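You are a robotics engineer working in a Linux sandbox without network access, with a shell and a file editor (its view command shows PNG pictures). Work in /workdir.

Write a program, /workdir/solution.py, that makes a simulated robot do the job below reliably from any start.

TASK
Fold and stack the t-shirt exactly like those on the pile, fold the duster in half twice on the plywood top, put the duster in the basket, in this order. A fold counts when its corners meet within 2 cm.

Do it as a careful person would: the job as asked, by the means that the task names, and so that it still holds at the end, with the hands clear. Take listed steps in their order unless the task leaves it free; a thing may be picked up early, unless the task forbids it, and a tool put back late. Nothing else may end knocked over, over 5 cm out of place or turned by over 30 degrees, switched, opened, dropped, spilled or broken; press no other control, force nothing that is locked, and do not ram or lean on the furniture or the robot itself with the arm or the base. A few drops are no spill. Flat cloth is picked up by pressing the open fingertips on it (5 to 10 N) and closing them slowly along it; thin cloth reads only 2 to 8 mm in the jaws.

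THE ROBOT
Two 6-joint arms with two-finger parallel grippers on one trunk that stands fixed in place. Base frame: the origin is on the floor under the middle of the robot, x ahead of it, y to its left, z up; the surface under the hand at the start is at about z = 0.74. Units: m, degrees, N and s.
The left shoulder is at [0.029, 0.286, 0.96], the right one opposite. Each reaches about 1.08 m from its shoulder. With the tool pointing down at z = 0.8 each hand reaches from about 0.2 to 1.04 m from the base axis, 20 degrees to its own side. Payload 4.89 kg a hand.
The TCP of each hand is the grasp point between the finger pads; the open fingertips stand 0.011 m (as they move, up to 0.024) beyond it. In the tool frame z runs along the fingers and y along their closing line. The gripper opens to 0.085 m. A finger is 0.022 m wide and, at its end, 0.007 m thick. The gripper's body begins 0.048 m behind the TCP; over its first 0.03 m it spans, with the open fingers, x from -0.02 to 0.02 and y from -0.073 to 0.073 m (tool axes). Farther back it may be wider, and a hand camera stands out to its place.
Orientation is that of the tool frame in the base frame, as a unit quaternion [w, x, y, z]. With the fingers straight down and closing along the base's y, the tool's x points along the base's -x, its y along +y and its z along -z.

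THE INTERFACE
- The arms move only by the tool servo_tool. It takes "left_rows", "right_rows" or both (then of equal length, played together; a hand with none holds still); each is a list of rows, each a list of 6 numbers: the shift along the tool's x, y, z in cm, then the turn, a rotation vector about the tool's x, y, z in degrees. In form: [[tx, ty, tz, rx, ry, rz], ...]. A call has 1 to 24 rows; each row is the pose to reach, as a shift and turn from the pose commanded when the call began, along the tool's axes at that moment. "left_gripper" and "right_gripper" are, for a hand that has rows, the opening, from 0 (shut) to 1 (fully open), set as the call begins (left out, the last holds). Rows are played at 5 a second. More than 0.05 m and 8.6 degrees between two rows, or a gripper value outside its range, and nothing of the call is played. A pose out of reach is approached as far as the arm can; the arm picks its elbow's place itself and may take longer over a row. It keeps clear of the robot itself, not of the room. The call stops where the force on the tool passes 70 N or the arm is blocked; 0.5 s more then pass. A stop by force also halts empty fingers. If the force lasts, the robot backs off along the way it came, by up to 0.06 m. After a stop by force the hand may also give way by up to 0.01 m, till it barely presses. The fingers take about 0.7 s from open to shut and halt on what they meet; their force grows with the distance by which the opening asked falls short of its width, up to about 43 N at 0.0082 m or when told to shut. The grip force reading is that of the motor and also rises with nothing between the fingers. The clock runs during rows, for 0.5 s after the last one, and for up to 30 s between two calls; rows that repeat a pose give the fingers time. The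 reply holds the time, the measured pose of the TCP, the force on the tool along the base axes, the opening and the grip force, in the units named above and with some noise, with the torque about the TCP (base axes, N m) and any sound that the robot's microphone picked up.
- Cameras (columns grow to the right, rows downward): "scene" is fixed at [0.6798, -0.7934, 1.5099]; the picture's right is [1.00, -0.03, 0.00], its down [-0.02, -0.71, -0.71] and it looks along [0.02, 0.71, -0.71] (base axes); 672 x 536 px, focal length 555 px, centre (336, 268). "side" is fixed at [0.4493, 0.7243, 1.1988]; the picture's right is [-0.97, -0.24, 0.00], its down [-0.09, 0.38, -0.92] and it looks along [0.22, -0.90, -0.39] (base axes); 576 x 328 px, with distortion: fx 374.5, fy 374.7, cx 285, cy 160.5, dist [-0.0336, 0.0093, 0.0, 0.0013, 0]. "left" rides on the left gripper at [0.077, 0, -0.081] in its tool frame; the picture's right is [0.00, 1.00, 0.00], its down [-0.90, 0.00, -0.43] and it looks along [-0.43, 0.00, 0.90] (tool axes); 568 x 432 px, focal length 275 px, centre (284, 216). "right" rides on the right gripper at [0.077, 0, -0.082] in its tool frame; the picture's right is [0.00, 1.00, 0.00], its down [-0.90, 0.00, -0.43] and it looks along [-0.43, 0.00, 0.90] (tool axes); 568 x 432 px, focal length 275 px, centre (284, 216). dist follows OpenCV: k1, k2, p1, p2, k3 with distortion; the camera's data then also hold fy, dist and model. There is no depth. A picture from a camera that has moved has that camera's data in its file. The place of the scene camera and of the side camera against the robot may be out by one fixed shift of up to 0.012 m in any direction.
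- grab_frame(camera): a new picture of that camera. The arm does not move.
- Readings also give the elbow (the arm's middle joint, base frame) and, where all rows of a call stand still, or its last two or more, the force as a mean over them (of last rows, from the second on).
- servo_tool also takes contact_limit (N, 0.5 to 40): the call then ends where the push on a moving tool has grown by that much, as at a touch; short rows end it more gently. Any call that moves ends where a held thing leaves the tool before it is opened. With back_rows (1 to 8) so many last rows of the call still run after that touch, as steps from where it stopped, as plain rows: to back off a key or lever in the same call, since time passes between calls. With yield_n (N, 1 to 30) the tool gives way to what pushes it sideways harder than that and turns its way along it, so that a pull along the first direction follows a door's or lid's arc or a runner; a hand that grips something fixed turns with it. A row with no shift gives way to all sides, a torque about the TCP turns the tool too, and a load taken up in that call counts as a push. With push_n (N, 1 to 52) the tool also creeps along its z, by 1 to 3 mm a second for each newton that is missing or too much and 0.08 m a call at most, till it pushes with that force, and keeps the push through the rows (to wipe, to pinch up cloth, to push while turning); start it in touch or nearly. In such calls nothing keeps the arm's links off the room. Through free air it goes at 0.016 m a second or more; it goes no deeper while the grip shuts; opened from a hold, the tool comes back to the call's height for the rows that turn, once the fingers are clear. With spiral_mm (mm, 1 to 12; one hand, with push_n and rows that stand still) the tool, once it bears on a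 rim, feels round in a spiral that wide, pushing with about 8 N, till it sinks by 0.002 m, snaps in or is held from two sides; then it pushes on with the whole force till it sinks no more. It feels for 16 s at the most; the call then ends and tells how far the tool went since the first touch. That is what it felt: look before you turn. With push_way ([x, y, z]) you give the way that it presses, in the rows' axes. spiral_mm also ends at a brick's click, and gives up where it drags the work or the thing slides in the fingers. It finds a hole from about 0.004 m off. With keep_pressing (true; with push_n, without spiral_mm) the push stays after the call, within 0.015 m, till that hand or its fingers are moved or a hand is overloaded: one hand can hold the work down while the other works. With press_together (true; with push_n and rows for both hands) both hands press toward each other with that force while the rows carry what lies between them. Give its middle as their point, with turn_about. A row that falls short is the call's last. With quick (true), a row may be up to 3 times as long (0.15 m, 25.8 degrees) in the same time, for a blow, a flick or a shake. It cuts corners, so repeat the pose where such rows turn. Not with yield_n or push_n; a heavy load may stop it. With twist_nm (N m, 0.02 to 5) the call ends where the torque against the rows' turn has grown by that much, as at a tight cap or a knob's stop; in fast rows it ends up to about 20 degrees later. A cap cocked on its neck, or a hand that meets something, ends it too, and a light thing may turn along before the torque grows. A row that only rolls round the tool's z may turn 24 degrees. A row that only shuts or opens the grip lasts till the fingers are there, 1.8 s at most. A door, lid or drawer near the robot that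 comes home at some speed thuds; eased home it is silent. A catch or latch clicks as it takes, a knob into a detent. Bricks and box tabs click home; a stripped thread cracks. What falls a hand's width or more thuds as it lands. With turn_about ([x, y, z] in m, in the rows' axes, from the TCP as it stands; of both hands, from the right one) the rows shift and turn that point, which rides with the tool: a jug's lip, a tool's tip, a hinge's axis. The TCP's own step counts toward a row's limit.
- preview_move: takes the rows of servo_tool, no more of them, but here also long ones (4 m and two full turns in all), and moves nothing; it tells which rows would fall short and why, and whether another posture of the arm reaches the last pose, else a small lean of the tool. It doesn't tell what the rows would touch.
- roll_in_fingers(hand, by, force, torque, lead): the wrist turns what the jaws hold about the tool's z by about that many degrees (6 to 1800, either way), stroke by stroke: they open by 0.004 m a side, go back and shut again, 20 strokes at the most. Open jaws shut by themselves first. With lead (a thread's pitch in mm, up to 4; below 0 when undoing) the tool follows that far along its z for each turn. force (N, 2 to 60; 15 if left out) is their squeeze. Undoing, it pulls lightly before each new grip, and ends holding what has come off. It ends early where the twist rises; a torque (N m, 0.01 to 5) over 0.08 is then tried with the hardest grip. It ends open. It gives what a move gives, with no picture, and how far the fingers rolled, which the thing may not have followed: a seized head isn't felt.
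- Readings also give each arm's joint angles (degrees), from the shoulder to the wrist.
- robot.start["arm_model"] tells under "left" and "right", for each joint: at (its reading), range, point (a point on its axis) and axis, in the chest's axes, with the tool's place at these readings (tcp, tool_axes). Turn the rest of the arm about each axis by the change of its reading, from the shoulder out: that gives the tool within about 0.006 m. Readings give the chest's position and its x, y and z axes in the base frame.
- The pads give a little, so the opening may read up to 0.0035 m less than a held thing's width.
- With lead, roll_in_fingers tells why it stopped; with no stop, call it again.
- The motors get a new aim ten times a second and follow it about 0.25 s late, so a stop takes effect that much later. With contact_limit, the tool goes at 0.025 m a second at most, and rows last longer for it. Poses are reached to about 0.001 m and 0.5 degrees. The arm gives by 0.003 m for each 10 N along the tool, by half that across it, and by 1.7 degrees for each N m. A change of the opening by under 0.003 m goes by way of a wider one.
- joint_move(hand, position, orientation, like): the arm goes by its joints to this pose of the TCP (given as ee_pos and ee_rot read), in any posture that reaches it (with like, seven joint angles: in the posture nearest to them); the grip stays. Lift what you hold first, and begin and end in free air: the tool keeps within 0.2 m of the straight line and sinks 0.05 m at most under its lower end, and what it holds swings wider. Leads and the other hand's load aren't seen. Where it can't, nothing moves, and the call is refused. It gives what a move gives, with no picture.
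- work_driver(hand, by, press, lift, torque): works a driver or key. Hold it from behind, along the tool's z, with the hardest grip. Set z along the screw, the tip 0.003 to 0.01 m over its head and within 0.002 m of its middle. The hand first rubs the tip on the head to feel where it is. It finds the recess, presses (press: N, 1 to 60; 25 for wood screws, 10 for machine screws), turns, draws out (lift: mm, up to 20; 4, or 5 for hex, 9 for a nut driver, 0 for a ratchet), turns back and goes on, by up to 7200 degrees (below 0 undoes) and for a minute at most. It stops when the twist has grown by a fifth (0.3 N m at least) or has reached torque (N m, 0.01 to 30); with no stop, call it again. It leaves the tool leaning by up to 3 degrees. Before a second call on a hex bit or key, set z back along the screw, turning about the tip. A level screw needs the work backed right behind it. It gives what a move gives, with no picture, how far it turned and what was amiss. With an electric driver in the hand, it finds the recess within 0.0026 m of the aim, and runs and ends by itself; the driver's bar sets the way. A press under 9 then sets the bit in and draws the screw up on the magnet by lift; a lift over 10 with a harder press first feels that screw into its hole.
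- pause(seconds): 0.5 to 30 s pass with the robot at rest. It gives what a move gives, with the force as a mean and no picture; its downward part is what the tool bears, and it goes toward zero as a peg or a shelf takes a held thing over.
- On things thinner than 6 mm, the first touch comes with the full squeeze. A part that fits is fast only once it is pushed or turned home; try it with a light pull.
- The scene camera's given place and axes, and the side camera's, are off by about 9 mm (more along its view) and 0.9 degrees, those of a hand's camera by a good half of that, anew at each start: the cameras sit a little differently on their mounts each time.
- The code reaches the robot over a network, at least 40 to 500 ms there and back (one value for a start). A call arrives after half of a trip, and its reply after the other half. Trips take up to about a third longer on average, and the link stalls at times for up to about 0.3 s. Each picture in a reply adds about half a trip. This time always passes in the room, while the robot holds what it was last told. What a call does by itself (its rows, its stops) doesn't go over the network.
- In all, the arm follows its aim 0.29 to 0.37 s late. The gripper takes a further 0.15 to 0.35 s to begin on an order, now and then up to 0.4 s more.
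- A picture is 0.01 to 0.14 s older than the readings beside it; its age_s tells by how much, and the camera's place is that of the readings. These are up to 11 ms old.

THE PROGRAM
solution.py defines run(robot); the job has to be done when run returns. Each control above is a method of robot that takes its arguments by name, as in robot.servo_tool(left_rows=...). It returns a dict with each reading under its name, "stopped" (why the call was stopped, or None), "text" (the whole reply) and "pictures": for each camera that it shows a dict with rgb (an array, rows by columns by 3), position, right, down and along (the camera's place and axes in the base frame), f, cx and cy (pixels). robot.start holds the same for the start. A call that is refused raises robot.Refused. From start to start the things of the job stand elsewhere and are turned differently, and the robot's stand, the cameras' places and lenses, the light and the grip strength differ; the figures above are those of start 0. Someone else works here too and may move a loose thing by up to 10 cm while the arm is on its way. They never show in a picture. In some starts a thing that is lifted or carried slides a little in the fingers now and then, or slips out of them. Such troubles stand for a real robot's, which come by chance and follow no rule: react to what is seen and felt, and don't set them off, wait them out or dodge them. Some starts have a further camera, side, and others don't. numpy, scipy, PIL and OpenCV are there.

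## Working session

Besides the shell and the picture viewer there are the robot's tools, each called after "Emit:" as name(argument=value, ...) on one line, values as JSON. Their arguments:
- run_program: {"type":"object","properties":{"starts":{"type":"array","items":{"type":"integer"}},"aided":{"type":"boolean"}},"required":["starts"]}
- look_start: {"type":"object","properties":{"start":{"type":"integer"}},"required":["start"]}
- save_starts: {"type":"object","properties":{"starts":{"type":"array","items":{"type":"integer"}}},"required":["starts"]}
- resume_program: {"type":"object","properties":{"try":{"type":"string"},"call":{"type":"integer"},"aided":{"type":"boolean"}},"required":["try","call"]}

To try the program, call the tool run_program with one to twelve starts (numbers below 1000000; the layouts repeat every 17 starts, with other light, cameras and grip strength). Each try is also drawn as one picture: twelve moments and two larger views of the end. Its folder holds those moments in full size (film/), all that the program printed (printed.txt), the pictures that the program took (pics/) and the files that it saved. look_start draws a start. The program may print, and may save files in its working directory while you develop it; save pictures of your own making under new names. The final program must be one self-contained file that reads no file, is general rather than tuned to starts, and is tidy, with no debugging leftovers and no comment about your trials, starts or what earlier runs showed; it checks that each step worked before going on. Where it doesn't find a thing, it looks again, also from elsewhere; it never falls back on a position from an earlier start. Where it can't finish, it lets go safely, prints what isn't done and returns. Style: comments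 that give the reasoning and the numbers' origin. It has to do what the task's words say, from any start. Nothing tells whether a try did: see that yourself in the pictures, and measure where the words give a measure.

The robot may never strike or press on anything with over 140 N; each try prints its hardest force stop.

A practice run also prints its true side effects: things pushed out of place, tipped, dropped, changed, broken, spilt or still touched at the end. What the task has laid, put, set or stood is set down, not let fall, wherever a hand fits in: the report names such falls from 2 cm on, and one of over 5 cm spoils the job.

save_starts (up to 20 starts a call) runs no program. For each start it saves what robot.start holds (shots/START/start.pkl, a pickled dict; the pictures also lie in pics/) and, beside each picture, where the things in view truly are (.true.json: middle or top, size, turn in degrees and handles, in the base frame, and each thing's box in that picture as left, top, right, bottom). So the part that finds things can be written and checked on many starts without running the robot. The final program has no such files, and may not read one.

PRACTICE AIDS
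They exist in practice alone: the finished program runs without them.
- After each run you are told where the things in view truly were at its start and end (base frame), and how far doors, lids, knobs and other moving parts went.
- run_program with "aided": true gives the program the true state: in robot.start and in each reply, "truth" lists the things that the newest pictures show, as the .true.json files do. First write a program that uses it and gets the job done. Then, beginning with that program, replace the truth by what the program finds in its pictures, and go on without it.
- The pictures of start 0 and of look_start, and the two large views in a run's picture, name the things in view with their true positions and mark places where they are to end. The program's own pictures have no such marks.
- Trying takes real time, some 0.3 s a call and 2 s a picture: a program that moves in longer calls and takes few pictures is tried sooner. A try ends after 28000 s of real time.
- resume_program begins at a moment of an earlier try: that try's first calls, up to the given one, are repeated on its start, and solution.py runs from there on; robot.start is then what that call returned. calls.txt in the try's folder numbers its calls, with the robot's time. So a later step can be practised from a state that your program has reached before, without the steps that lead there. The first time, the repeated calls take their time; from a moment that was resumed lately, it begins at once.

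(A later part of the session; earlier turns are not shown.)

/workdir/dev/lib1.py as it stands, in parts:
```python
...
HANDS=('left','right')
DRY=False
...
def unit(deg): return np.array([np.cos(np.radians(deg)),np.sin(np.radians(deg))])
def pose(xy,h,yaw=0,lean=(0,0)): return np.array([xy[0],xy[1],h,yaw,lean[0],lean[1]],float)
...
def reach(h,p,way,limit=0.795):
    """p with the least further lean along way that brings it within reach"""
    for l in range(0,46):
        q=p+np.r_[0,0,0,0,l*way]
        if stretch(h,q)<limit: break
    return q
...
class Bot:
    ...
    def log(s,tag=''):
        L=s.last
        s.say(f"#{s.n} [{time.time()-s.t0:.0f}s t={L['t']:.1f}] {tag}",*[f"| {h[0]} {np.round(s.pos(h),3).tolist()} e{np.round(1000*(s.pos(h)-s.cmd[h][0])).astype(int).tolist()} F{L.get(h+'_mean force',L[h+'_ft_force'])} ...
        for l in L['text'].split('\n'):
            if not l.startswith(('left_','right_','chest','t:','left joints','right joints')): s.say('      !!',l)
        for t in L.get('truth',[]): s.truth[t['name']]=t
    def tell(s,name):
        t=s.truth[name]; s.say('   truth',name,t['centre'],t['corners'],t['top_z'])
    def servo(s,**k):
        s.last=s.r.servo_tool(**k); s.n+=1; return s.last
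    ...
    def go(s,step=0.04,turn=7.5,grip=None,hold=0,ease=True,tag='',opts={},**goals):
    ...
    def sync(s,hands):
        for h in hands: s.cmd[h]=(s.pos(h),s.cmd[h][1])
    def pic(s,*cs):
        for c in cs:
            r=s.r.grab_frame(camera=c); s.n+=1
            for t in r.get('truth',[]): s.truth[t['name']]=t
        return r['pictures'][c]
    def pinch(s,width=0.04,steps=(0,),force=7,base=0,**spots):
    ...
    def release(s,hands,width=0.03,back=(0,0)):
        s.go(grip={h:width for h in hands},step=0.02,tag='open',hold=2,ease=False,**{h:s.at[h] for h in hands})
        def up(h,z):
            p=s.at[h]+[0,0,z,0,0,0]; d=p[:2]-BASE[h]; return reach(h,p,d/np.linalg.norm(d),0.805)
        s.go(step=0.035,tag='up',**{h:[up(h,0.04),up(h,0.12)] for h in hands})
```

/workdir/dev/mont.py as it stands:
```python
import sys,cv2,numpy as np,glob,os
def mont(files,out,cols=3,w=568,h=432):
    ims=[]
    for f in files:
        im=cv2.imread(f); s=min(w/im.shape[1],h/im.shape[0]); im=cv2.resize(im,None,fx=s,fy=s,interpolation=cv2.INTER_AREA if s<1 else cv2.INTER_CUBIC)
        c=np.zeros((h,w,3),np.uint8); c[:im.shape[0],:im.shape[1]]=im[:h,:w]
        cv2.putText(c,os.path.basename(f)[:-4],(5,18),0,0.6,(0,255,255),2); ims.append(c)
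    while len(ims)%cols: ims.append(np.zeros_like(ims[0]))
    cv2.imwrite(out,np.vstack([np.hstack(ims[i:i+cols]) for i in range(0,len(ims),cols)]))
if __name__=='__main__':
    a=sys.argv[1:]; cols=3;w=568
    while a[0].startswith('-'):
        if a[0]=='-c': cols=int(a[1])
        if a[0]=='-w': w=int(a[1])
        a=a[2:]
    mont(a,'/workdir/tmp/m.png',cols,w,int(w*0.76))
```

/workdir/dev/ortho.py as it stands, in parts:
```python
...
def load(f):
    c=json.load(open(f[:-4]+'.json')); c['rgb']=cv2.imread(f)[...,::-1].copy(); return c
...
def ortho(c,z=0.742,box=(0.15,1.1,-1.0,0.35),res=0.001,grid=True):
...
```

```bash
cd /workdir; grep -v 'over\|press\| up \|look' runs/007_start3/log.txt | cut -c1-175;  ls runs/007_start3/pics/*.png | xargs -n1 basename | tr '\n' ' '; cd runs/007_start3/pics;  python3 /workdir/dev/mont.py -c 4 -w 480 $(ls *.png | grep -v ^000)
```

```text
#3 [63s t=7.1] close | l [0.527, 0.191, 1.063] e[0, 0, 0] F[0.04, 0.03, -0.12] o0.0855 | r [0.602, -0.188, 0.766] e[0, 0, -3] F[0.27, -0.19, 7.21] o0.0133
#4 [180s t=13.3] close | l [0.527, 0.191, 1.063] e[0, 0, 0] F[-0.14, -0.41, -0.14] o0.0855 | r [0.602, -0.189, 0.766] e[0, -1, -3] F[1.11, -2.36, 7.31] o0.0053
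#5 [315s t=18.5] away | l [0.527, 0.191, 1.063] e[0, 0, 0] F[0.5, 0.4, 0.5] o0.0855 | r [0.6, -0.952, 0.846] e[0, -3, 2] F[0.0, 0.8, -0.4] o0.0049
#6 [361s t=21.2] drop | l [0.527, 0.191, 1.063] e[0, 0, 0] F[-0.7, 0.6, -0.9] o0.0855 | r [0.598, -0.799, 1.064] e[-2, 1, -1] F[0.1, 0.1, 0.4] o0.06
#7 [366s t=26.6] to | l [0.696, 0.212, 1.015] e[1, 1, 1] F[0.3, 0.5, -0.3] o0.0855 | r [0.687, 0.002, 1.014] e[1, 1, 0] F[0.2, 0.0, 0.1] o0.06
#10 [388s t=36.7] close | l [0.696, 0.211, 0.77] e[1, 0, -3] F[-0.41, -0.05, 7.66] o0.0145 | r [0.687, 0.001, 0.77] e[0, 0, -3] F[-0.36, -0.7, 6.57] o0.0147
#11 [410s t=42.9] close | l [0.696, 0.211, 0.769] e[0, 0, -4] F[0.65, 0.76, 6.64] o0.0 | r [0.687, 0.001, 0.77] e[1, 0, -3] F[-0.09, -0.73, 7.25] o0.0001
#12 [416s t=46.0] lift | l [0.771, 0.211, 1.081] e[0, 1, -3] F[0.4, -0.3, -0.4] o0.0 | r [0.76, -0.004, 1.081] e[-1, 0, -3] F[0.8, 1.1, -0.5] o0.0001
#15 [424s t=50.5] carry | l [0.66, -0.144, 1.002] e[0, -1, -2] F[-0.5, -1.2, 0.3] o0.0 | r [0.658, -0.359, 1.004] e[-2, -2, 0] F[0.4, 0.3, 0.5] o0.0001
#16 [429s t=54.7] lay | l [0.39, -0.142, 0.773] e[-1, 1, -3] F[0.0, 0.1, 0.2] o0.0 | r [0.39, -0.358, 0.772] e[0, -1, -4] F[0.0, -0.3, -0.2] o0.0001
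#17 [432s t=56.9] open | l [0.39, -0.142, 0.773] e[0, 1, -3] F[-0.26, 0.19, 0.03] o0.0298 | r [0.39, -0.358, 0.773] e[0, -1, -3] F[0.14, -0.14, -0.06] o0.03
   truth duster [0.791, 0.107, 0.745] [[0.666, -0.031, 0.745], [0.917, -0.047, 0.745], [0.925, 0.243, 0.746], [0.674, 0.252, 0.745]] 0.746
#23 [451s t=69.3] close | l [0.803, 0.223, 0.77] e[0, -1, 1] F[-0.17, -0.01, 3.57] o0.0151 | r [0.789, -0.015, 0.77] e[1, 0, 1] F[-0.6, -0.29, 5.09] o0.0151
#24 [476s t=75.5] close | l [0.803, 0.224, 0.77] e[0, 0, 0] F[0.44, 0.99, 6.91] o0.0 | r [0.789, -0.016, 0.77] e[1, 0, 1] F[-0.19, -0.91, 6.77] o0.0018
#25 [481s t=77.0] lift | l [0.802, 0.223, 0.785] e[-1, -3, -109] F[-0.7, -0.3, 0.0] o0.0 | r [0.789, -0.017, 0.786] e[1, 1, -108] F[-0.6, -0.3, 0.5] o0.0007
      !! stopped in row 3 (right hand): the held thing left the tool; the commanded pose is now the measured one
      !! off left [4.8, 49.7, 0.0, 72.5, 122.2, 89.8, 1.3]
      !! off right [19.7, 58.5, 0.0, 54.8, 113.3, 90.1, 23.5]
#28 [488s t=81.9] lay | l [0.654, 0.234, 0.777] e[1, -1, 1] F[0.6, -1.0, -0.2] o0.0 | r [0.637, -0.006, 0.777] e[-1, 1, 1] F[0.1, 0.0, 0.2] o0.0007
#29 [491s t=84.0] open | l [0.654, 0.234, 0.777] e[1, -1, 1] F[0.23, 0.01, 0.09] o0.0301 | r [0.637, -0.006, 0.777] e[-1, 1, 1] F[-0.19, 0.16, -0.17] o0.03
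   truth duster [0.771, 0.102, 0.745] [[0.639, -0.029, 0.745], [0.888, -0.058, 0.745], [0.911, 0.231, 0.746], [0.661, 0.253, 0.745]] 0.746
#35 [511s t=97.6] close | l [0.559, 0.1, 1.063] e[4, 0, 0] F[-0.01, 0.08, 0.28] o0.0851 | r [0.775, 0.1, 0.77] e[0, 0, 1] F[0.21, 0.63, 7.28] o0.0117
#36 [531s t=103.8] close | l [0.559, 0.1, 1.063] e[4, 0, 0] F[0.2, 0.24, -0.05] o0.0851 | r [0.776, 0.1, 0.77] e[1, 0, 0] F[-0.9, -0.33, 7.63] o0.0027
#37 [539s t=106.0] lift | l [0.559, 0.1, 1.063] e[4, 0, 0] F[-0.2, 0.2, 1.2] o0.0851 | r [0.773, 0.101, 0.911] e[-2, 2, -3] F[0.1, -0.6, 0.8] o0.002
#41 [561s t=111.1] lay | l [0.559, 0.1, 1.063] e[4, 0, 0] F[0.0, -0.1, -0.2] o0.0851 | r [0.753, -0.07, 0.78] e[-2, 0, 1] F[-0.5, 2.5, 6.7] o0.002
#42 [569s t=113.5] open | l [0.559, 0.1, 1.063] e[4, 0, 0] F[0.06, 0.01, 0.05] o0.0851 | r [0.753, -0.07, 0.78] e[-2, 0, 1] F[0.03, 0.43, 0.02] o0.0299
   truth duster [0.749, -0.02, 0.753] [[0.626, -0.053, 0.762], [0.785, -0.086, 0.763], [0.868, 0.034, 0.767], [0.665, 0.065, 0.745]] 0.786
#48 [605s t=126.9] close | l [0.559, 0.1, 1.063] e[4, 0, 0] F[-0.06, -0.06, 0.29] o0.0851 | r [0.737, -0.009, 0.771] e[1, 1, 2] F[0.18, 0.61, 7.76] o0.0148
#49 [616s t=129.3] close | l [0.559, 0.1, 1.063] e[4, 0, 0] F[0.14, 0.02, 0.11] o0.0851 | r [0.737, -0.009, 0.771] e[1, 1, 2] F[-0.8, 0.18, 7.11] o0.0039
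#50 [628s t=131.6] lift | l [0.559, 0.1, 1.063] e[4, 0, 0] F[0.2, -0.1, 0.5] o0.0851 | r [0.738, -0.01, 0.923] e[2, 0, -1] F[0.5, 0.6, -0.9] o0.0039
#54 [650s t=135.7] carry | l [0.559, 0.1, 1.063] e[4, 0, 0] F[-0.6, 0.0, 0.2] o0.0851 | r [0.749, 0.042, 0.789] e[0, 2, 0] F[-0.5, 0.9, 0.8] o0.0039
#55 [657s t=137.8] open | l [0.559, 0.1, 1.063] e[4, 0, 0] F[0.1, 0.03, -0.19] o0.0851 | r [0.749, 0.042, 0.789] e[0, 2, 0] F[-0.25, -0.08, -0.03] o0.0301
   truth duster [0.76, 0.04, 0.757] [[0.646, 0.04, 0.754], [0.791, -0.037, 0.749], [0.858, 0.089, 0.745], [0.694, 0.12, 0.745]] 0.783
000_left.png 000_right.png 000_scene.png 000_side.png 019_scene.png 020_side.png 028_right.png 036_side.png 037_right.png 044_right.png 052_side.png 053_right.png 054_scene.png 060_right.png 068_side.png 069_right.png 070_scene.png 076_left.png 
```

View /workdir/tmp/m.png

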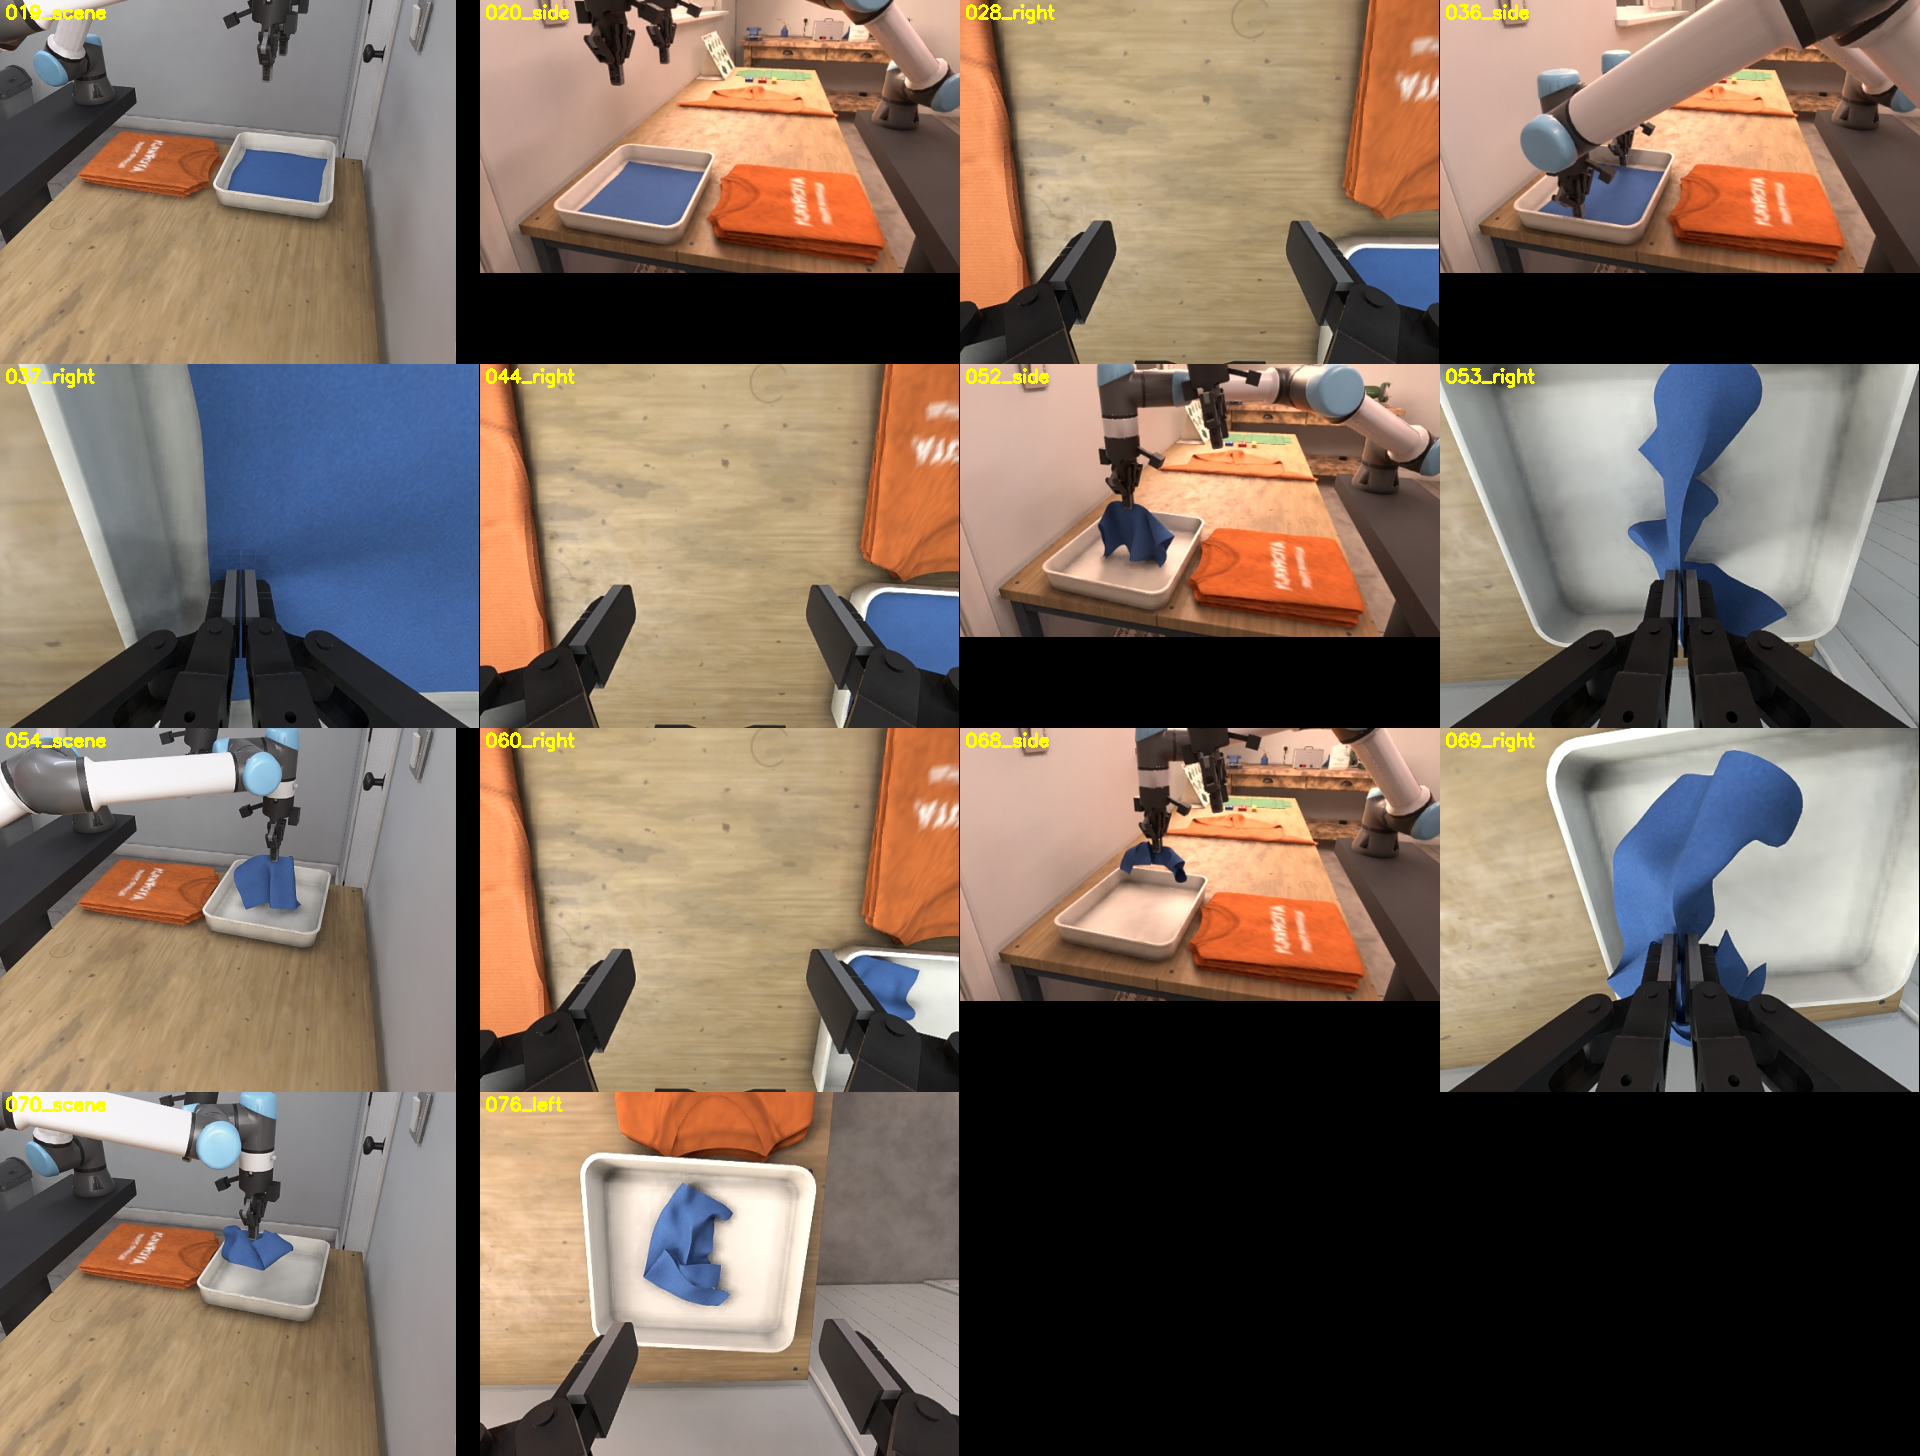

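```bash
cd /workdir/runs/; python3 /workdir/dev/mont.py -c 4 -w 480 007_start6/pics/{008_right,009_side,011_right,017_right,026_right,030_right,035_right,045_side,049_side,052_side,059_left,060_side}.png 007_start1/pics/{008_right,009_side,017_right,018_scene}.png
```

```text
(no output)
```

View /workdir/tmp/m.png

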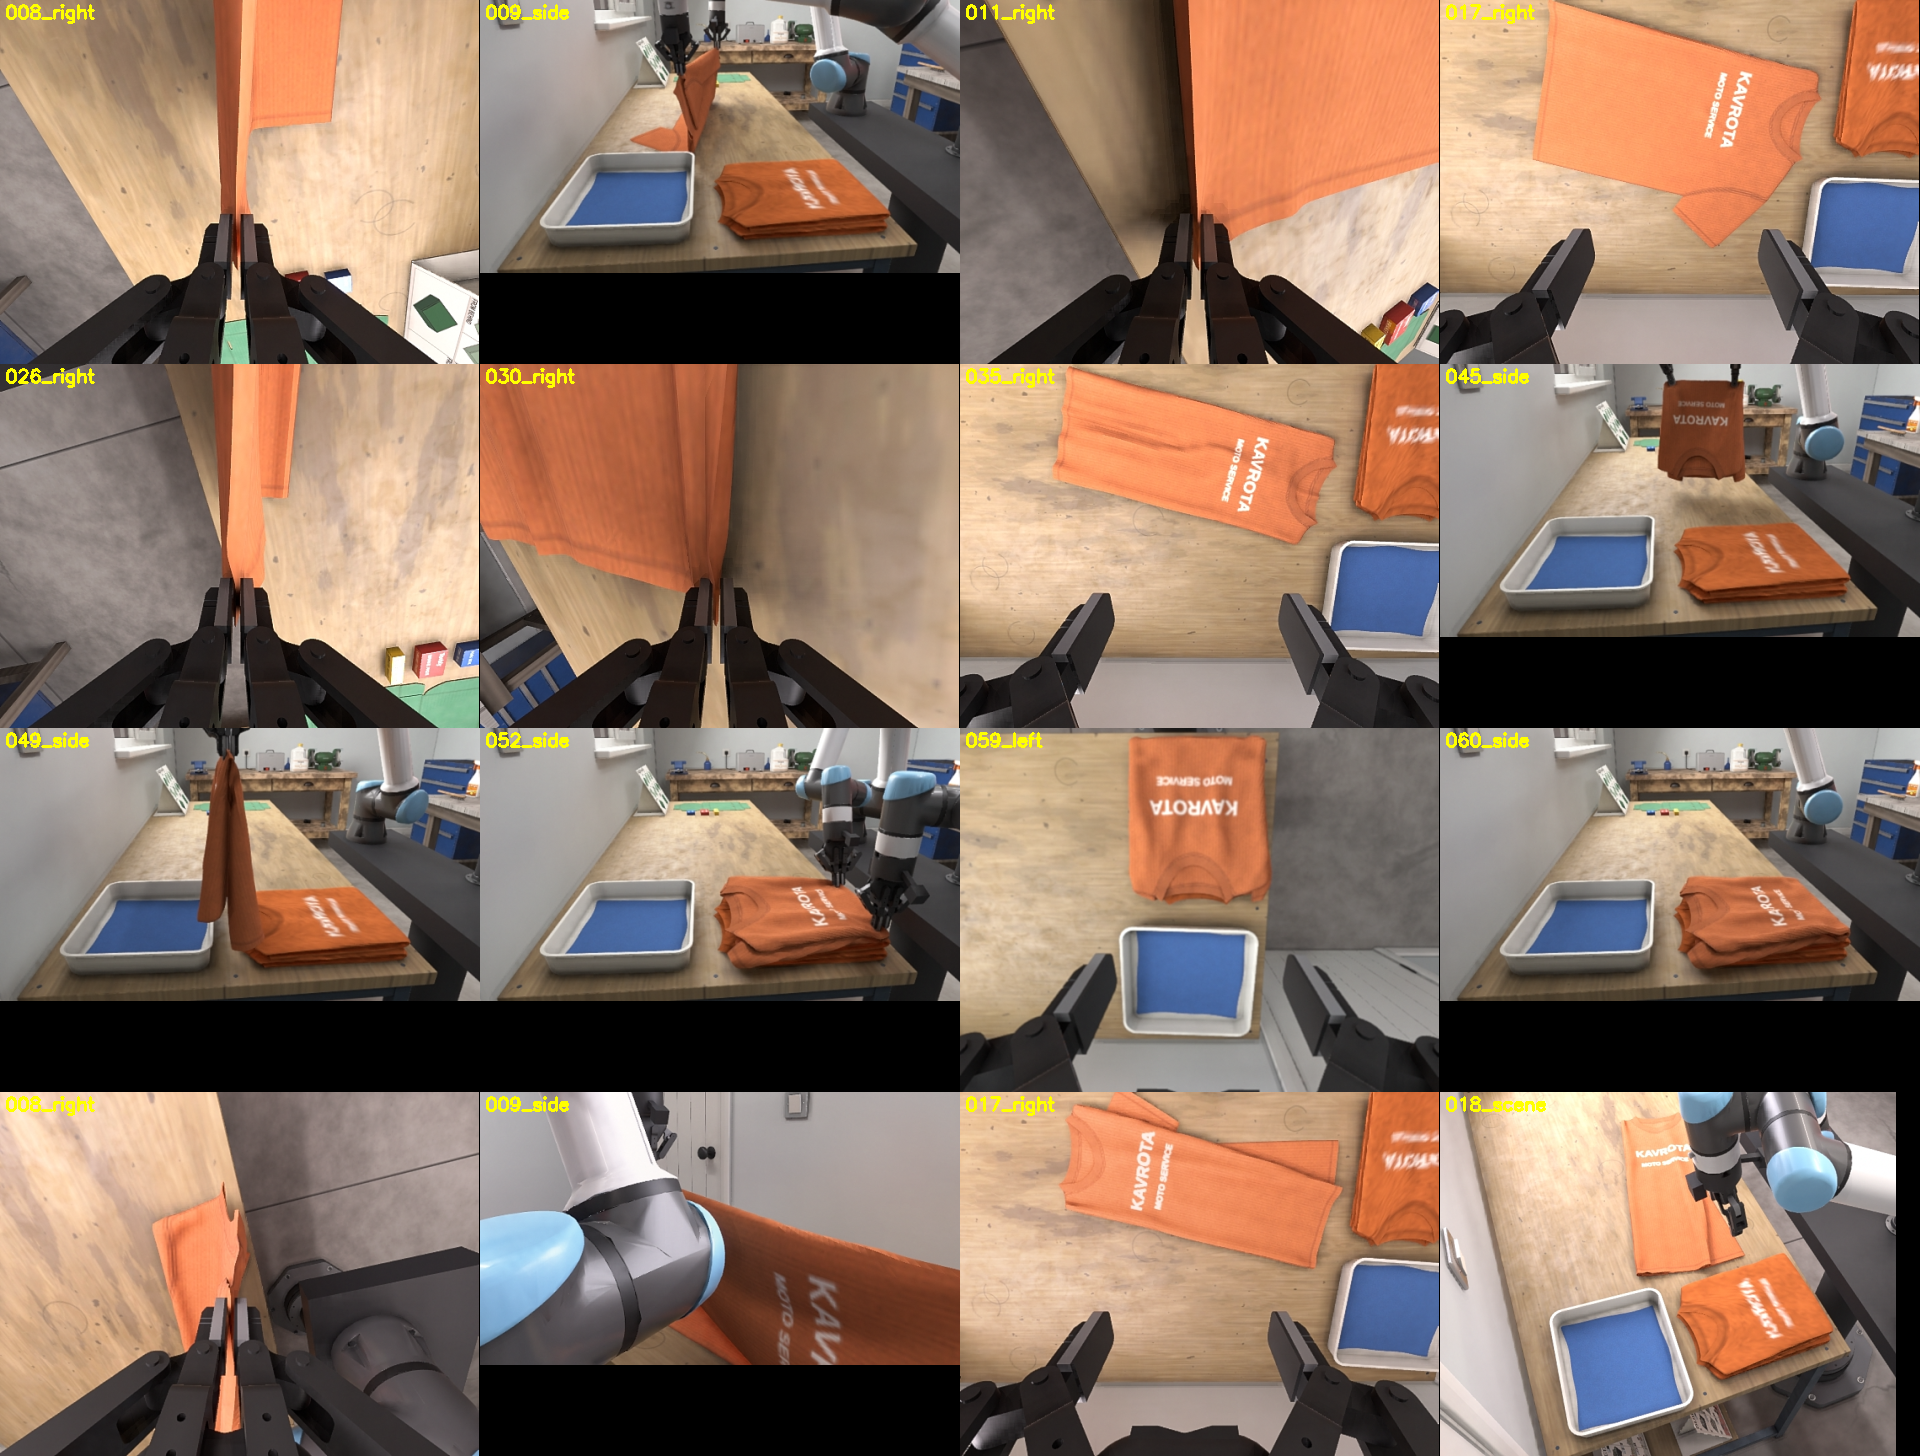

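```bash
cd /workdir; python3 -c "
import sys; sys.path.insert(0,'dev')
from ortho import *
B=(0.2,0.68,-0.12,0.3)
r=[ortho(load(f),z,box=B,res=0.0007) for f,z in [('runs/004_start6/pics/003_left.png',0.772),('runs/007_start6/pics/059_left.png',0.79),('runs/007_start0/pics/057_left.png',0.79)]]
B=(0.2,0.75,-0.9,-0.0)
q=[ortho(load(f),z,box=B,res=0.001) for f,z in [('runs/007_start6/pics/035_right.png',0.746),('runs/007_start0/pics/034_right.png',0.746)]]
a=np.hstack(r); b=np.hstack(q); w=min(a.shape[1],b.shape[1])
cv2.imwrite('tmp/o.png',np.vstack([a[:,:w],b[:,:w]]))
"; ls runs/004_start6/pics
```

```text
000_left.json
000_left.png
000_right.json
000_right.png
000_scene.json
000_scene.png
000_side.json
000_side.png
002_right.json
002_right.png
003_left.json
003_left.png
006_right.json
006_right.png
007_left.json
007_left.png
009_right.json
009_right.png
010_left.json
010_left.png
013_right.json
013_right.png
014_left.json
014_left.png
015_scene.json
015_scene.png
```

View /workdir/tmp/o.png

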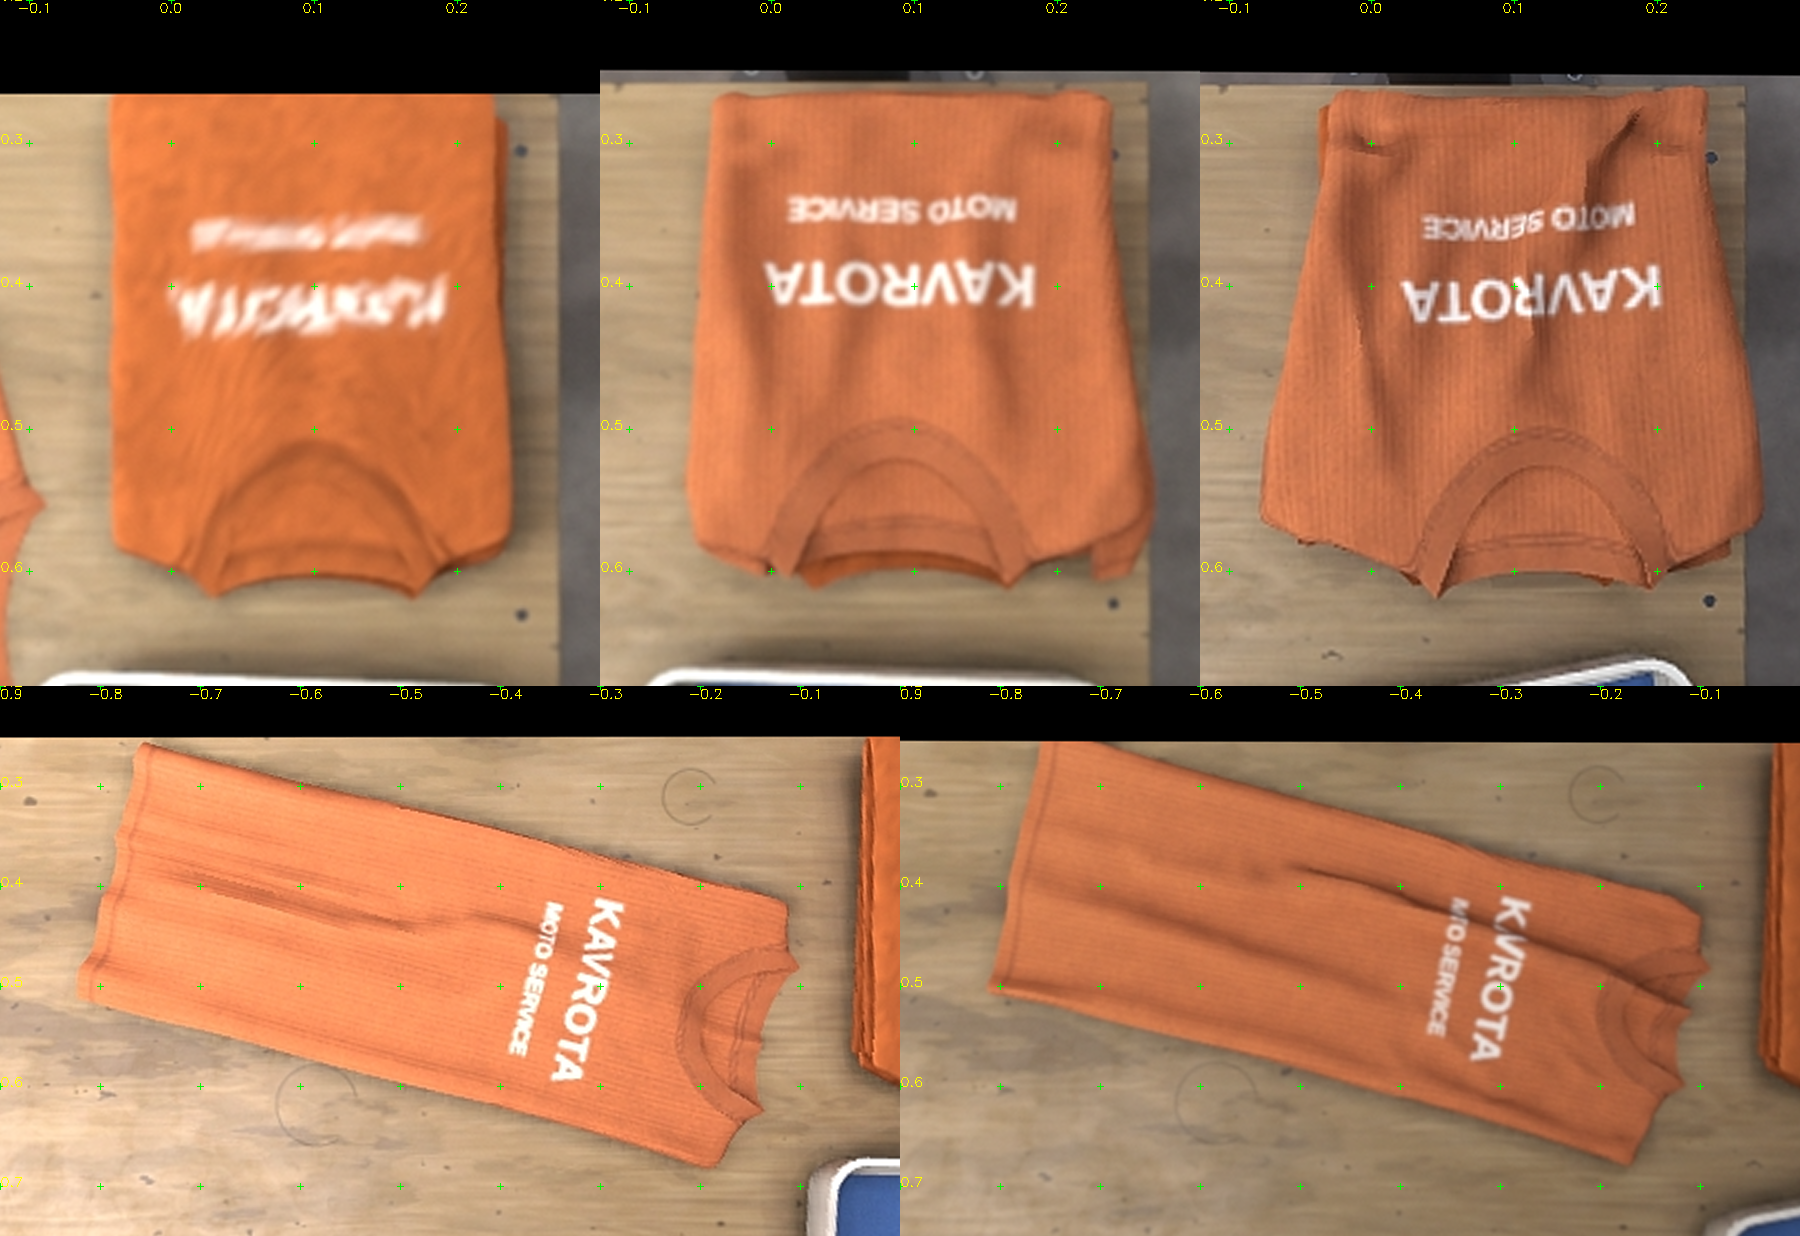

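```bash
cd /workdir
cat > dev/e4.py <<'EOF'
HALF=0.137
def shirt_truth(b):
    C=np.array(b.truth['orange t-shirt']['corners'])[:,:2]
    i=min(range(4),key=lambda i:abs(np.linalg.norm(C[i]-C[(i+1)%4])-0.498))
    a,c=C[i],C[(i+1)%4]; hem=(a+c)/2; t=(c-a)/np.linalg.norm(c-a); u=np.array([-t[1],t[0]])
    if u@(C.mean(0)-hem)<0: u=-u
    return hem+0.35*u,u
def heading(v): return np.degrees(np.arctan2(v[1],v[0]))
def seq(L): return {h:[l[h] for l in L] for h in L[0]}
def snap(b,*c):
    if not DRY: b.pic(*c)
def look(b):
    b.go(right=pose((0.58,-0.45),0.48,0,(-15,0)),left=pose((0.5,0.1),0.45,0,(-12,0)),grip={'left':0.085,'right':0.085},tag='look',step=0.045)
    snap(b,'right'); b.tell('orange t-shirt')
def ridge(c,a,collar,off,spread=0):
    u=unit(a); n=unit(a-90); e=(0.298,0.33) if collar>0 else (0.33,0.298)
    return {'left':c+off*n+(e[0]+spread/2)*u,'right':c+off*n-(e[1]+spread/2)*u}
def fold_under(b,c0,a0,c1,a1,collar,side,lift,path,P):
    Q=ridge(c0,a0,collar,side*HALF)
    b.pinch(steps=P['steps'],left=reach('left',pose(Q['left'],0,a0),-unit(a0)),right=pose(Q['right'],0,a0-180))
    def at(f,inward,h,t=0):
        a=a0+(a1-a0)*f; Q=ridge(c0+(c1-c0)*f,a,collar,side*(HALF-inward),P['spread']); tv=-side*t*unit(a-90)
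        return dict(left=reach('left',pose(Q['left'],h,a,tv),-unit(a)),right=pose(Q['right'],h,a-180,tv))
    b.go(step=0.035,tag='lift',**seq([at(*l) for l in lift]))
    b.go(step=0.03,tag='lay',**seq([at(1,i,h,P['tilt']*(k+1)/len(path)) for k,(i,h) in enumerate(path)]))
    b.release(HANDS)
def pair(c,phi,h,w,vee,lean=(0,0),flip=0):
    """left hand at c+w*unit(phi), right opposite; both lean inward"""
    t=unit(phi)
    return dict(left=reach('left',pose(c+w*t,h,phi-90+flip,np.array(lean)-vee[0]*t),unit(phi+90) if phi>120 else unit(phi-90)),right=pose(c-w*t,h,phi-90+flip,np.array(lean)+vee[1]*t))
def to_pile(b,P,phi,end_x,end_h=0.062,tilt=0):
    w=P['v']+P['sp3']/2; V=P['vee']
    b.go(step=0.035,turn=6,tag='carry',**seq([pair(np.array([0.6,-0.1]),(phi+90)/2,0.42,w,V),pair(np.array([0.63,0.093]),90,0.40,w,V)]))
    snap(b,'side','scene')
    b.go(step=0.03,tag='lay',**seq([pair(np.array([x,0.093]),90,h,w,V,(t,0)) for x,h,t in [(0.62,0.37,0),(0.36,0.125,tilt/2),(end_x,end_h,tilt)]]))
def unpinch(b,hands,width,force=3):
    if DRY: return b.release(hands)
    b.servo(push_n=force,**{h+'_rows':[[0]*6] for h in hands}); b.log('press')
    b.servo(**{h+'_rows':[[0,0,0.05,0,0,0]]*2 for h in hands},**{h+'_gripper':width/0.085 for h in hands}); b.log('spread')
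    b.sync(hands); b.go(step=0.035,tag='up',**{h:[b.at[h]+[0,0,0.04,0,0,0],b.at[h]+[0,0,0.12,0,0,0]] for h in hands})
def shirt(b,P):
    c0,u=shirt_truth(b); collar=1 if u[1]>0 else -1; a0=heading(u*collar)
    c1,a1=np.array([0.48,-0.445]),77
    fold_under(b,c0,a0,c1,a1,collar,-1,[(0,0.005,0.04),(0.3,0.1,0.2),(0.7,0.22,0.30),(1,0.29,0.26)],[(0.14,0.12),(0.015,0.012)],P)
    look(b)
    fold_under(b,c1,a1,c1,a1,collar,1,[(0,0.008,0.04),(0,0.06,0.13),(0,0.15,0.21),(0,0.245,0.243)],[(0.12,0.105),(P['end2'],0.014)],P)
    look(b)
    u=unit(a1); phi=a1+90; V=P['vee']; w=P['v']+P['sp3']/2
    b.pinch(steps=P['steps'],width=0.05,**pair(c1,phi,0,P['v'],V))
    if collar>0:
        b.go(step=0.04,tag='lift',**seq([pair(c1,phi,0.03,w,V),pair(c1+0.02*u,phi,0.2,w,V),pair(c1+0.06*u,phi,0.40,w,V)]))
        snap(b,'side','scene')
        to_pile(b,P,phi,0.268,tilt=P['tilt3']); b.release(HANDS,0.035)
    else:
        b.go(step=0.04,tag='lift',**seq([pair(c1,phi,0.03,w,V),pair(c1,phi,0.2,w,V),pair(c1,phi,0.34,w,V)]))
        snap(b,'side','scene')
        e=c1+0.35*u
        b.go(step=0.03,tag='lay',**seq([pair(c1+0.02*u,phi,0.31,w,V),pair(c1+0.25*u,phi+3,0.09,w,V,-10*u),pair(e,phi+6,0.02,w,V,-20*u)]))
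        b.release(HANDS,0.035); look(b)
        phi=phi+6-180; c=e-0.03*unit(phi+90)
        b.pinch(steps=P['steps'],width=0.06,base=0.02,**pair(c,phi,0,P['v'],V))
        u=unit(phi+90)
        b.go(step=0.04,tag='lift',**seq([pair(c,phi,0.04,w,V),pair(c-0.05*u,phi,0.25,w,V),pair(c-0.02*u,phi,0.40,w,V)]))
        snap(b,'side','scene')
        to_pile(b,P,phi,0.30); unpinch(b,HANDS,0.06)
    look(b); snap(b,'left','side')
def duster(b,P):
    def frame():
        C=np.array(b.truth['duster']['corners'])[:,:2]; c=C.mean(0)
        e=max([C[1]-C[0],C[2]-C[1],C[3]-C[2],C[0]-C[3]],key=lambda v:v[0]/np.linalg.norm(v))
        return c,heading(e)
    def dlook(c):
        b.go(right=pose(c+[0.02,0],0.22,0,(-15,0)),left=pose((0.55,0.1),0.3,0,(-12,0)),grip={'left':0.085,'right':0.085},tag='look',step=0.045)
        snap(b,'right'); b.tell('duster')
    def both(c,a,h,w,turn=0,lean=(0,0)): return dict(left=pose(c+w*unit(a+90),h,a+turn,lean-10*unit(a+90)*(turn!=0)),right=pose(c-w*unit(a+90),h,a-turn,lean+10*unit(a+90)*(turn!=0)))
    c,a=frame(); u=unit(a); T=P['d1turn']; w=0.10 if T==0 else 0.118; e=0.107 if T==0 else 0.083
    b.go(tag='to',**both(c-e*u,a,0.25,w,T))
    b.pinch(steps=P['dsteps'],base=0.004,width=0.05,**both(c-e*u,a,0,w,T))
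    w+=P['d1spread']
    b.go(tag='lift',step=0.035,**seq([both(c-e*u,a,0.05,w,T),both(c-0.03*u,a,0.2,w,T),both(c-0.03*u,a,0.32,w,T)]))
    snap(b,'scene','side')
    y=-0.26
    b.go(tag='carry',step=0.04,**seq([both(np.array([0.72,y]),0,0.31,w,T),both(np.array([0.70,y]),0,0.23,w,T)]))
    b.go(tag='lay',step=0.025,**seq([both(np.array([0.50,y]),0,0.05,w,T),both(np.array([0.44,y]),0,0.008,w,T)]))
    unpinch(b,HANDS,0.055); dlook(np.array([0.55,y]))
    c,a=frame()
    if DRY: c,a=np.array([0.55,y]),0
    u=unit(a); w=0.115
    b.go(tag='to',**both(c,a,0.2,w,90))
    b.pinch(steps=P['dsteps'],width=P['dw'],**both(c,a,0,w,90)); w+=0.003
    b.go(tag='lift',step=0.03,**seq([both(c+0.02*u,a,0.05,w,90),both(c+0.07*u,a,0.105,w,90),both(c+0.12*u,a,0.118,w,90)]))
    snap(b,'side','right')
    b.go(tag='lay',step=0.02,**seq([both(c+0.05*u,a,0.05,w,90,P['dtilt']/2*u),both(c-0.005*u,a,0.012,w,90,P['dtilt']*u)]))
    b.release(HANDS,0.025); dlook(c+0.06*u)
    c,a=frame()
    if DRY: c,a=np.array([0.61,y]),0
    n=unit(a+90)
    b.pinch(steps=P['dsteps'],width=P['dw']+0.005,right=pose(c,0,a))
    b.go(tag='lift',step=0.03,right=[pose(c+0.02*n,0.05,a),pose(c+0.08*n,0.12,a),pose(c+0.135*n,0.137,a)])
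    snap(b,'side','right','scene')
    b.go(tag='lay',step=0.02,right=[pose(c+0.055*n,0.055,a,P['dtilt']/2*n),pose(c-0.005*n,0.015,a,P['dtilt']*n)])
    b.release(['right'],0.03); dlook(c+0.07*n)
    c,a=frame()
    if DRY: c,a=np.array([0.61,y+0.07]),0
    n=unit(a+90); k=np.array(b.truth['wash basket']['top'][:2])
    if P['d4']=='crease': g=c-0.035*n; yaw=a
    elif P['d4']=='mid': g=c; yaw=a
    elif P['d4']=='cross': g=c; yaw=a-90
    else: g=c-0.045*n; yaw=a-90
    b.pinch(steps=P['dsteps'],width=0.055,base=0.02,right=pose(g,0,yaw))
    b.go(tag='lift',step=0.03,right=pose(g,0.18,yaw),left=pose((0.45,0.3),0.3,0))
    snap(b,'side','right','scene')
    k=k+[-0.03,0]
    if P['d4'] in('mid','cross'): W=[pose(k,0.18,yaw),pose(k,0.018,yaw)]
    else: W=[pose(k+0.06*n,0.18,yaw),pose(k+0.05*n,0.11,yaw),pose(k-0.045*n,0.018,yaw)]
    b.go(tag='carry',step=0.03,right=[reach('right',p,unit(30)) for p in W])
    unpinch(b,['right'],0.06)
    b.go(right=pose((0.55,-0.28),0.3,0),tag='off'); b.go(left=pose(k+[0.03,0],0.22,0,(-12,0)),grip={'left':0.085},tag='look')
    snap(b,'left','side'); b.tell('duster')
def run(robot):
    b=Bot(robot); c=robot.start['truth']; c=[t for t in c if t['name']=='wash basket'][0]['top'][0]
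    P=dict(steps=(0.02,0),spread=0.02,tilt=25,end2=0.008,v=0.075,vee=(12,15),sp3=0.008,tilt3=12,dsteps=(0.025,0),d1turn=0,d1spread=0.004,dw=0.045,dtilt=25,d4='mid')
    if c==0.817: P.update(v=0.06,vee=(15,18),d4='crease')      # 6
    if c==0.832: P.update(v=0.08,d1turn=90,tilt=30,d4='cross',spread=0.025,dtilt=0)      # 0
    if c==0.802: P.update(d4='creasecross',dw=0.05)      # 1
    if c==0.853: P.update(v=0.045,vee=(20,22),end2=0.0,dsteps=(0,))      # 8
    shirt(b,P); duster(b,P)
EOF
(cat dev/lib1.py; echo DRY=True; cat dev/e4.py) > solution.py
```

```text
(no output)
```

Emit:
run_program(starts=[0,6,1,8], aided=true)

```text
start 0: the program ran to its end; ended at 152 s after 47 calls; force stops 0; side effects: none; picture: runs/008_start0/film.png
truly, at the start (base frame, m): orange t-shirt middle [0.593, -0.445, 0.742]; duster middle [0.831, 0.082, 0.745]; plywood top top [0.63, -0.675, 0.74], turned -90.0 degrees; wash basket top [0.832, 0.081, 0.744], turned -79.0 degrees; folded orange t-shirt middle [0.434, 0.091, 0.769], turned -89.0 degrees; folded orange t-shirt middle [0.451, 0.096, 0.749], turned -91.0 degrees
truly, at the end (base frame, m): orange t-shirt middle [0.593, -0.445, 0.742]; duster middle [0.831, 0.082, 0.745]; plywood top top [0.63, -0.675, 0.74], turned -90.0 degrees; wash basket top [0.832, 0.081, 0.744], turned -79.0 degrees; basket middle [0.832, 0.081, 0.767], turned -79.0 degrees; light switch rocker middle [1.034, 0.0, 1.193], turned to 7.0 degrees (shut -7.0, open 7.0); folded orange t-shirt middle [0.434, 0.091, 0.769], turned -89.0 degrees
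truly, parts that move: light switch rocker turns from -7 (shut) to 7 (open) degrees: 7 at the start, 7 to 7 on the way, 7 at the end

start 6: the program ran to its end; ended at 132 s after 47 calls; force stops 0; side effects: none; picture: runs/008_start6/film.png
truly, at the start (base frame, m): orange t-shirt middle [0.597, -0.445, 0.742]; duster middle [0.816, 0.069, 0.745]; plywood top top [0.63, -0.675, 0.74], turned -90.0 degrees; wash basket top [0.817, 0.068, 0.744], turned -92.0 degrees; folded orange t-shirt middle [0.433, 0.091, 0.769], turned -89.0 degrees; folded orange t-shirt middle [0.451, 0.096, 0.749], turned -91.0 degrees; basket middle [0.817, 0.068, 0.767], turned -92.0 degrees
truly, at the end (base frame, m): orange t-shirt middle [0.597, -0.445, 0.742]; duster middle [0.816, 0.069, 0.745]; plywood top top [0.63, -0.675, 0.74], turned -90.0 degrees; wash basket top [0.817, 0.068, 0.744], turned -92.0 degrees; basket middle [0.817, 0.068, 0.767], turned -92.0 degrees; light switch rocker middle [1.034, 0.0, 1.193], turned to 7.0 degrees (shut -7.0, open 7.0); folded orange t-shirt middle [0.433, 0.091, 0.769], turned -89.0 degrees; folded orange t-shirt middle [0.451, 0.096, 0.749], turned -91.0 degrees
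truly, parts that move: light switch rocker turns from -7 (shut) to 7 (open) degrees: 7 at the start, 7 to 7 on the way, 7 at the end

start 1: the program ran to its end; ended at 154 s after 53 calls; force stops 0; side effects: none; picture: runs/008_start1/film.png
truly, at the start (base frame, m): orange t-shirt middle [0.595, -0.475, 0.742]; duster middle [0.802, 0.101, 0.745]; plywood top top [0.63, -0.675, 0.74], turned -90.0 degrees; wash basket top [0.802, 0.099, 0.744], turned -94.0 degrees; folded orange t-shirt middle [0.433, 0.091, 0.769], turned -89.0 degrees; folded orange t-shirt middle [0.451, 0.096, 0.749], turned -91.0 degrees; basket middle [0.802, 0.099, 0.767], turned -94.0 degrees
truly, at the end (base frame, m): orange t-shirt middle [0.595, -0.475, 0.742]; duster middle [0.802, 0.101, 0.745]; plywood top top [0.63, -0.675, 0.74], turned -90.0 degrees; wash basket top [0.802, 0.099, 0.744], turned -94.0 degrees; basket middle [0.802, 0.099, 0.767], turned -94.0 degrees; light switch rocker middle [1.034, 0.0, 1.193], turned to 7.0 degrees (shut -7.0, open 7.0); folded orange t-shirt middle [0.433, 0.091, 0.769], turned -89.0 degrees; folded orange t-shirt middle [0.451, 0.096, 0.749], turned -91.0 degrees
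truly, parts that move: light switch rocker turns from -7 (shut) to 7 (open) degrees: 7 at the start, 7 to 7 on the way, 7 at the end

start 8: the program ran to its end; ended at 130 s after 47 calls; force stops 0; side effects: none; picture: runs/008_start8/film.png
truly, at the start (base frame, m): orange t-shirt middle [0.595, -0.445, 0.742]; duster middle [0.852, 0.065, 0.745]; plywood top top [0.63, -0.675, 0.74], turned -90.0 degrees; wash basket top [0.853, 0.064, 0.744], turned -86.0 degrees; folded orange t-shirt middle [0.434, 0.091, 0.769], turned -89.0 degrees; folded orange t-shirt middle [0.451, 0.096, 0.749], turned -91.0 degrees
truly, at the end (base frame, m): orange t-shirt middle [0.595, -0.445, 0.742]; duster middle [0.852, 0.065, 0.745]; plywood top top [0.63, -0.675, 0.74], turned -90.0 degrees; wash basket top [0.853, 0.064, 0.744], turned -86.0 degrees; basket middle [0.853, 0.064, 0.767], turned -86.0 degrees; light switch rocker middle [1.034, 0.0, 1.193], turned to 7.0 degrees (shut -7.0, open 7.0); folded orange t-shirt middle [0.434, 0.091, 0.769], turned -89.0 degrees
truly, parts that move: light switch rocker turns from -7 (shut) to 7 (open) degrees: 7 at the start, 7 to 7 on the way, 7 at the end
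```

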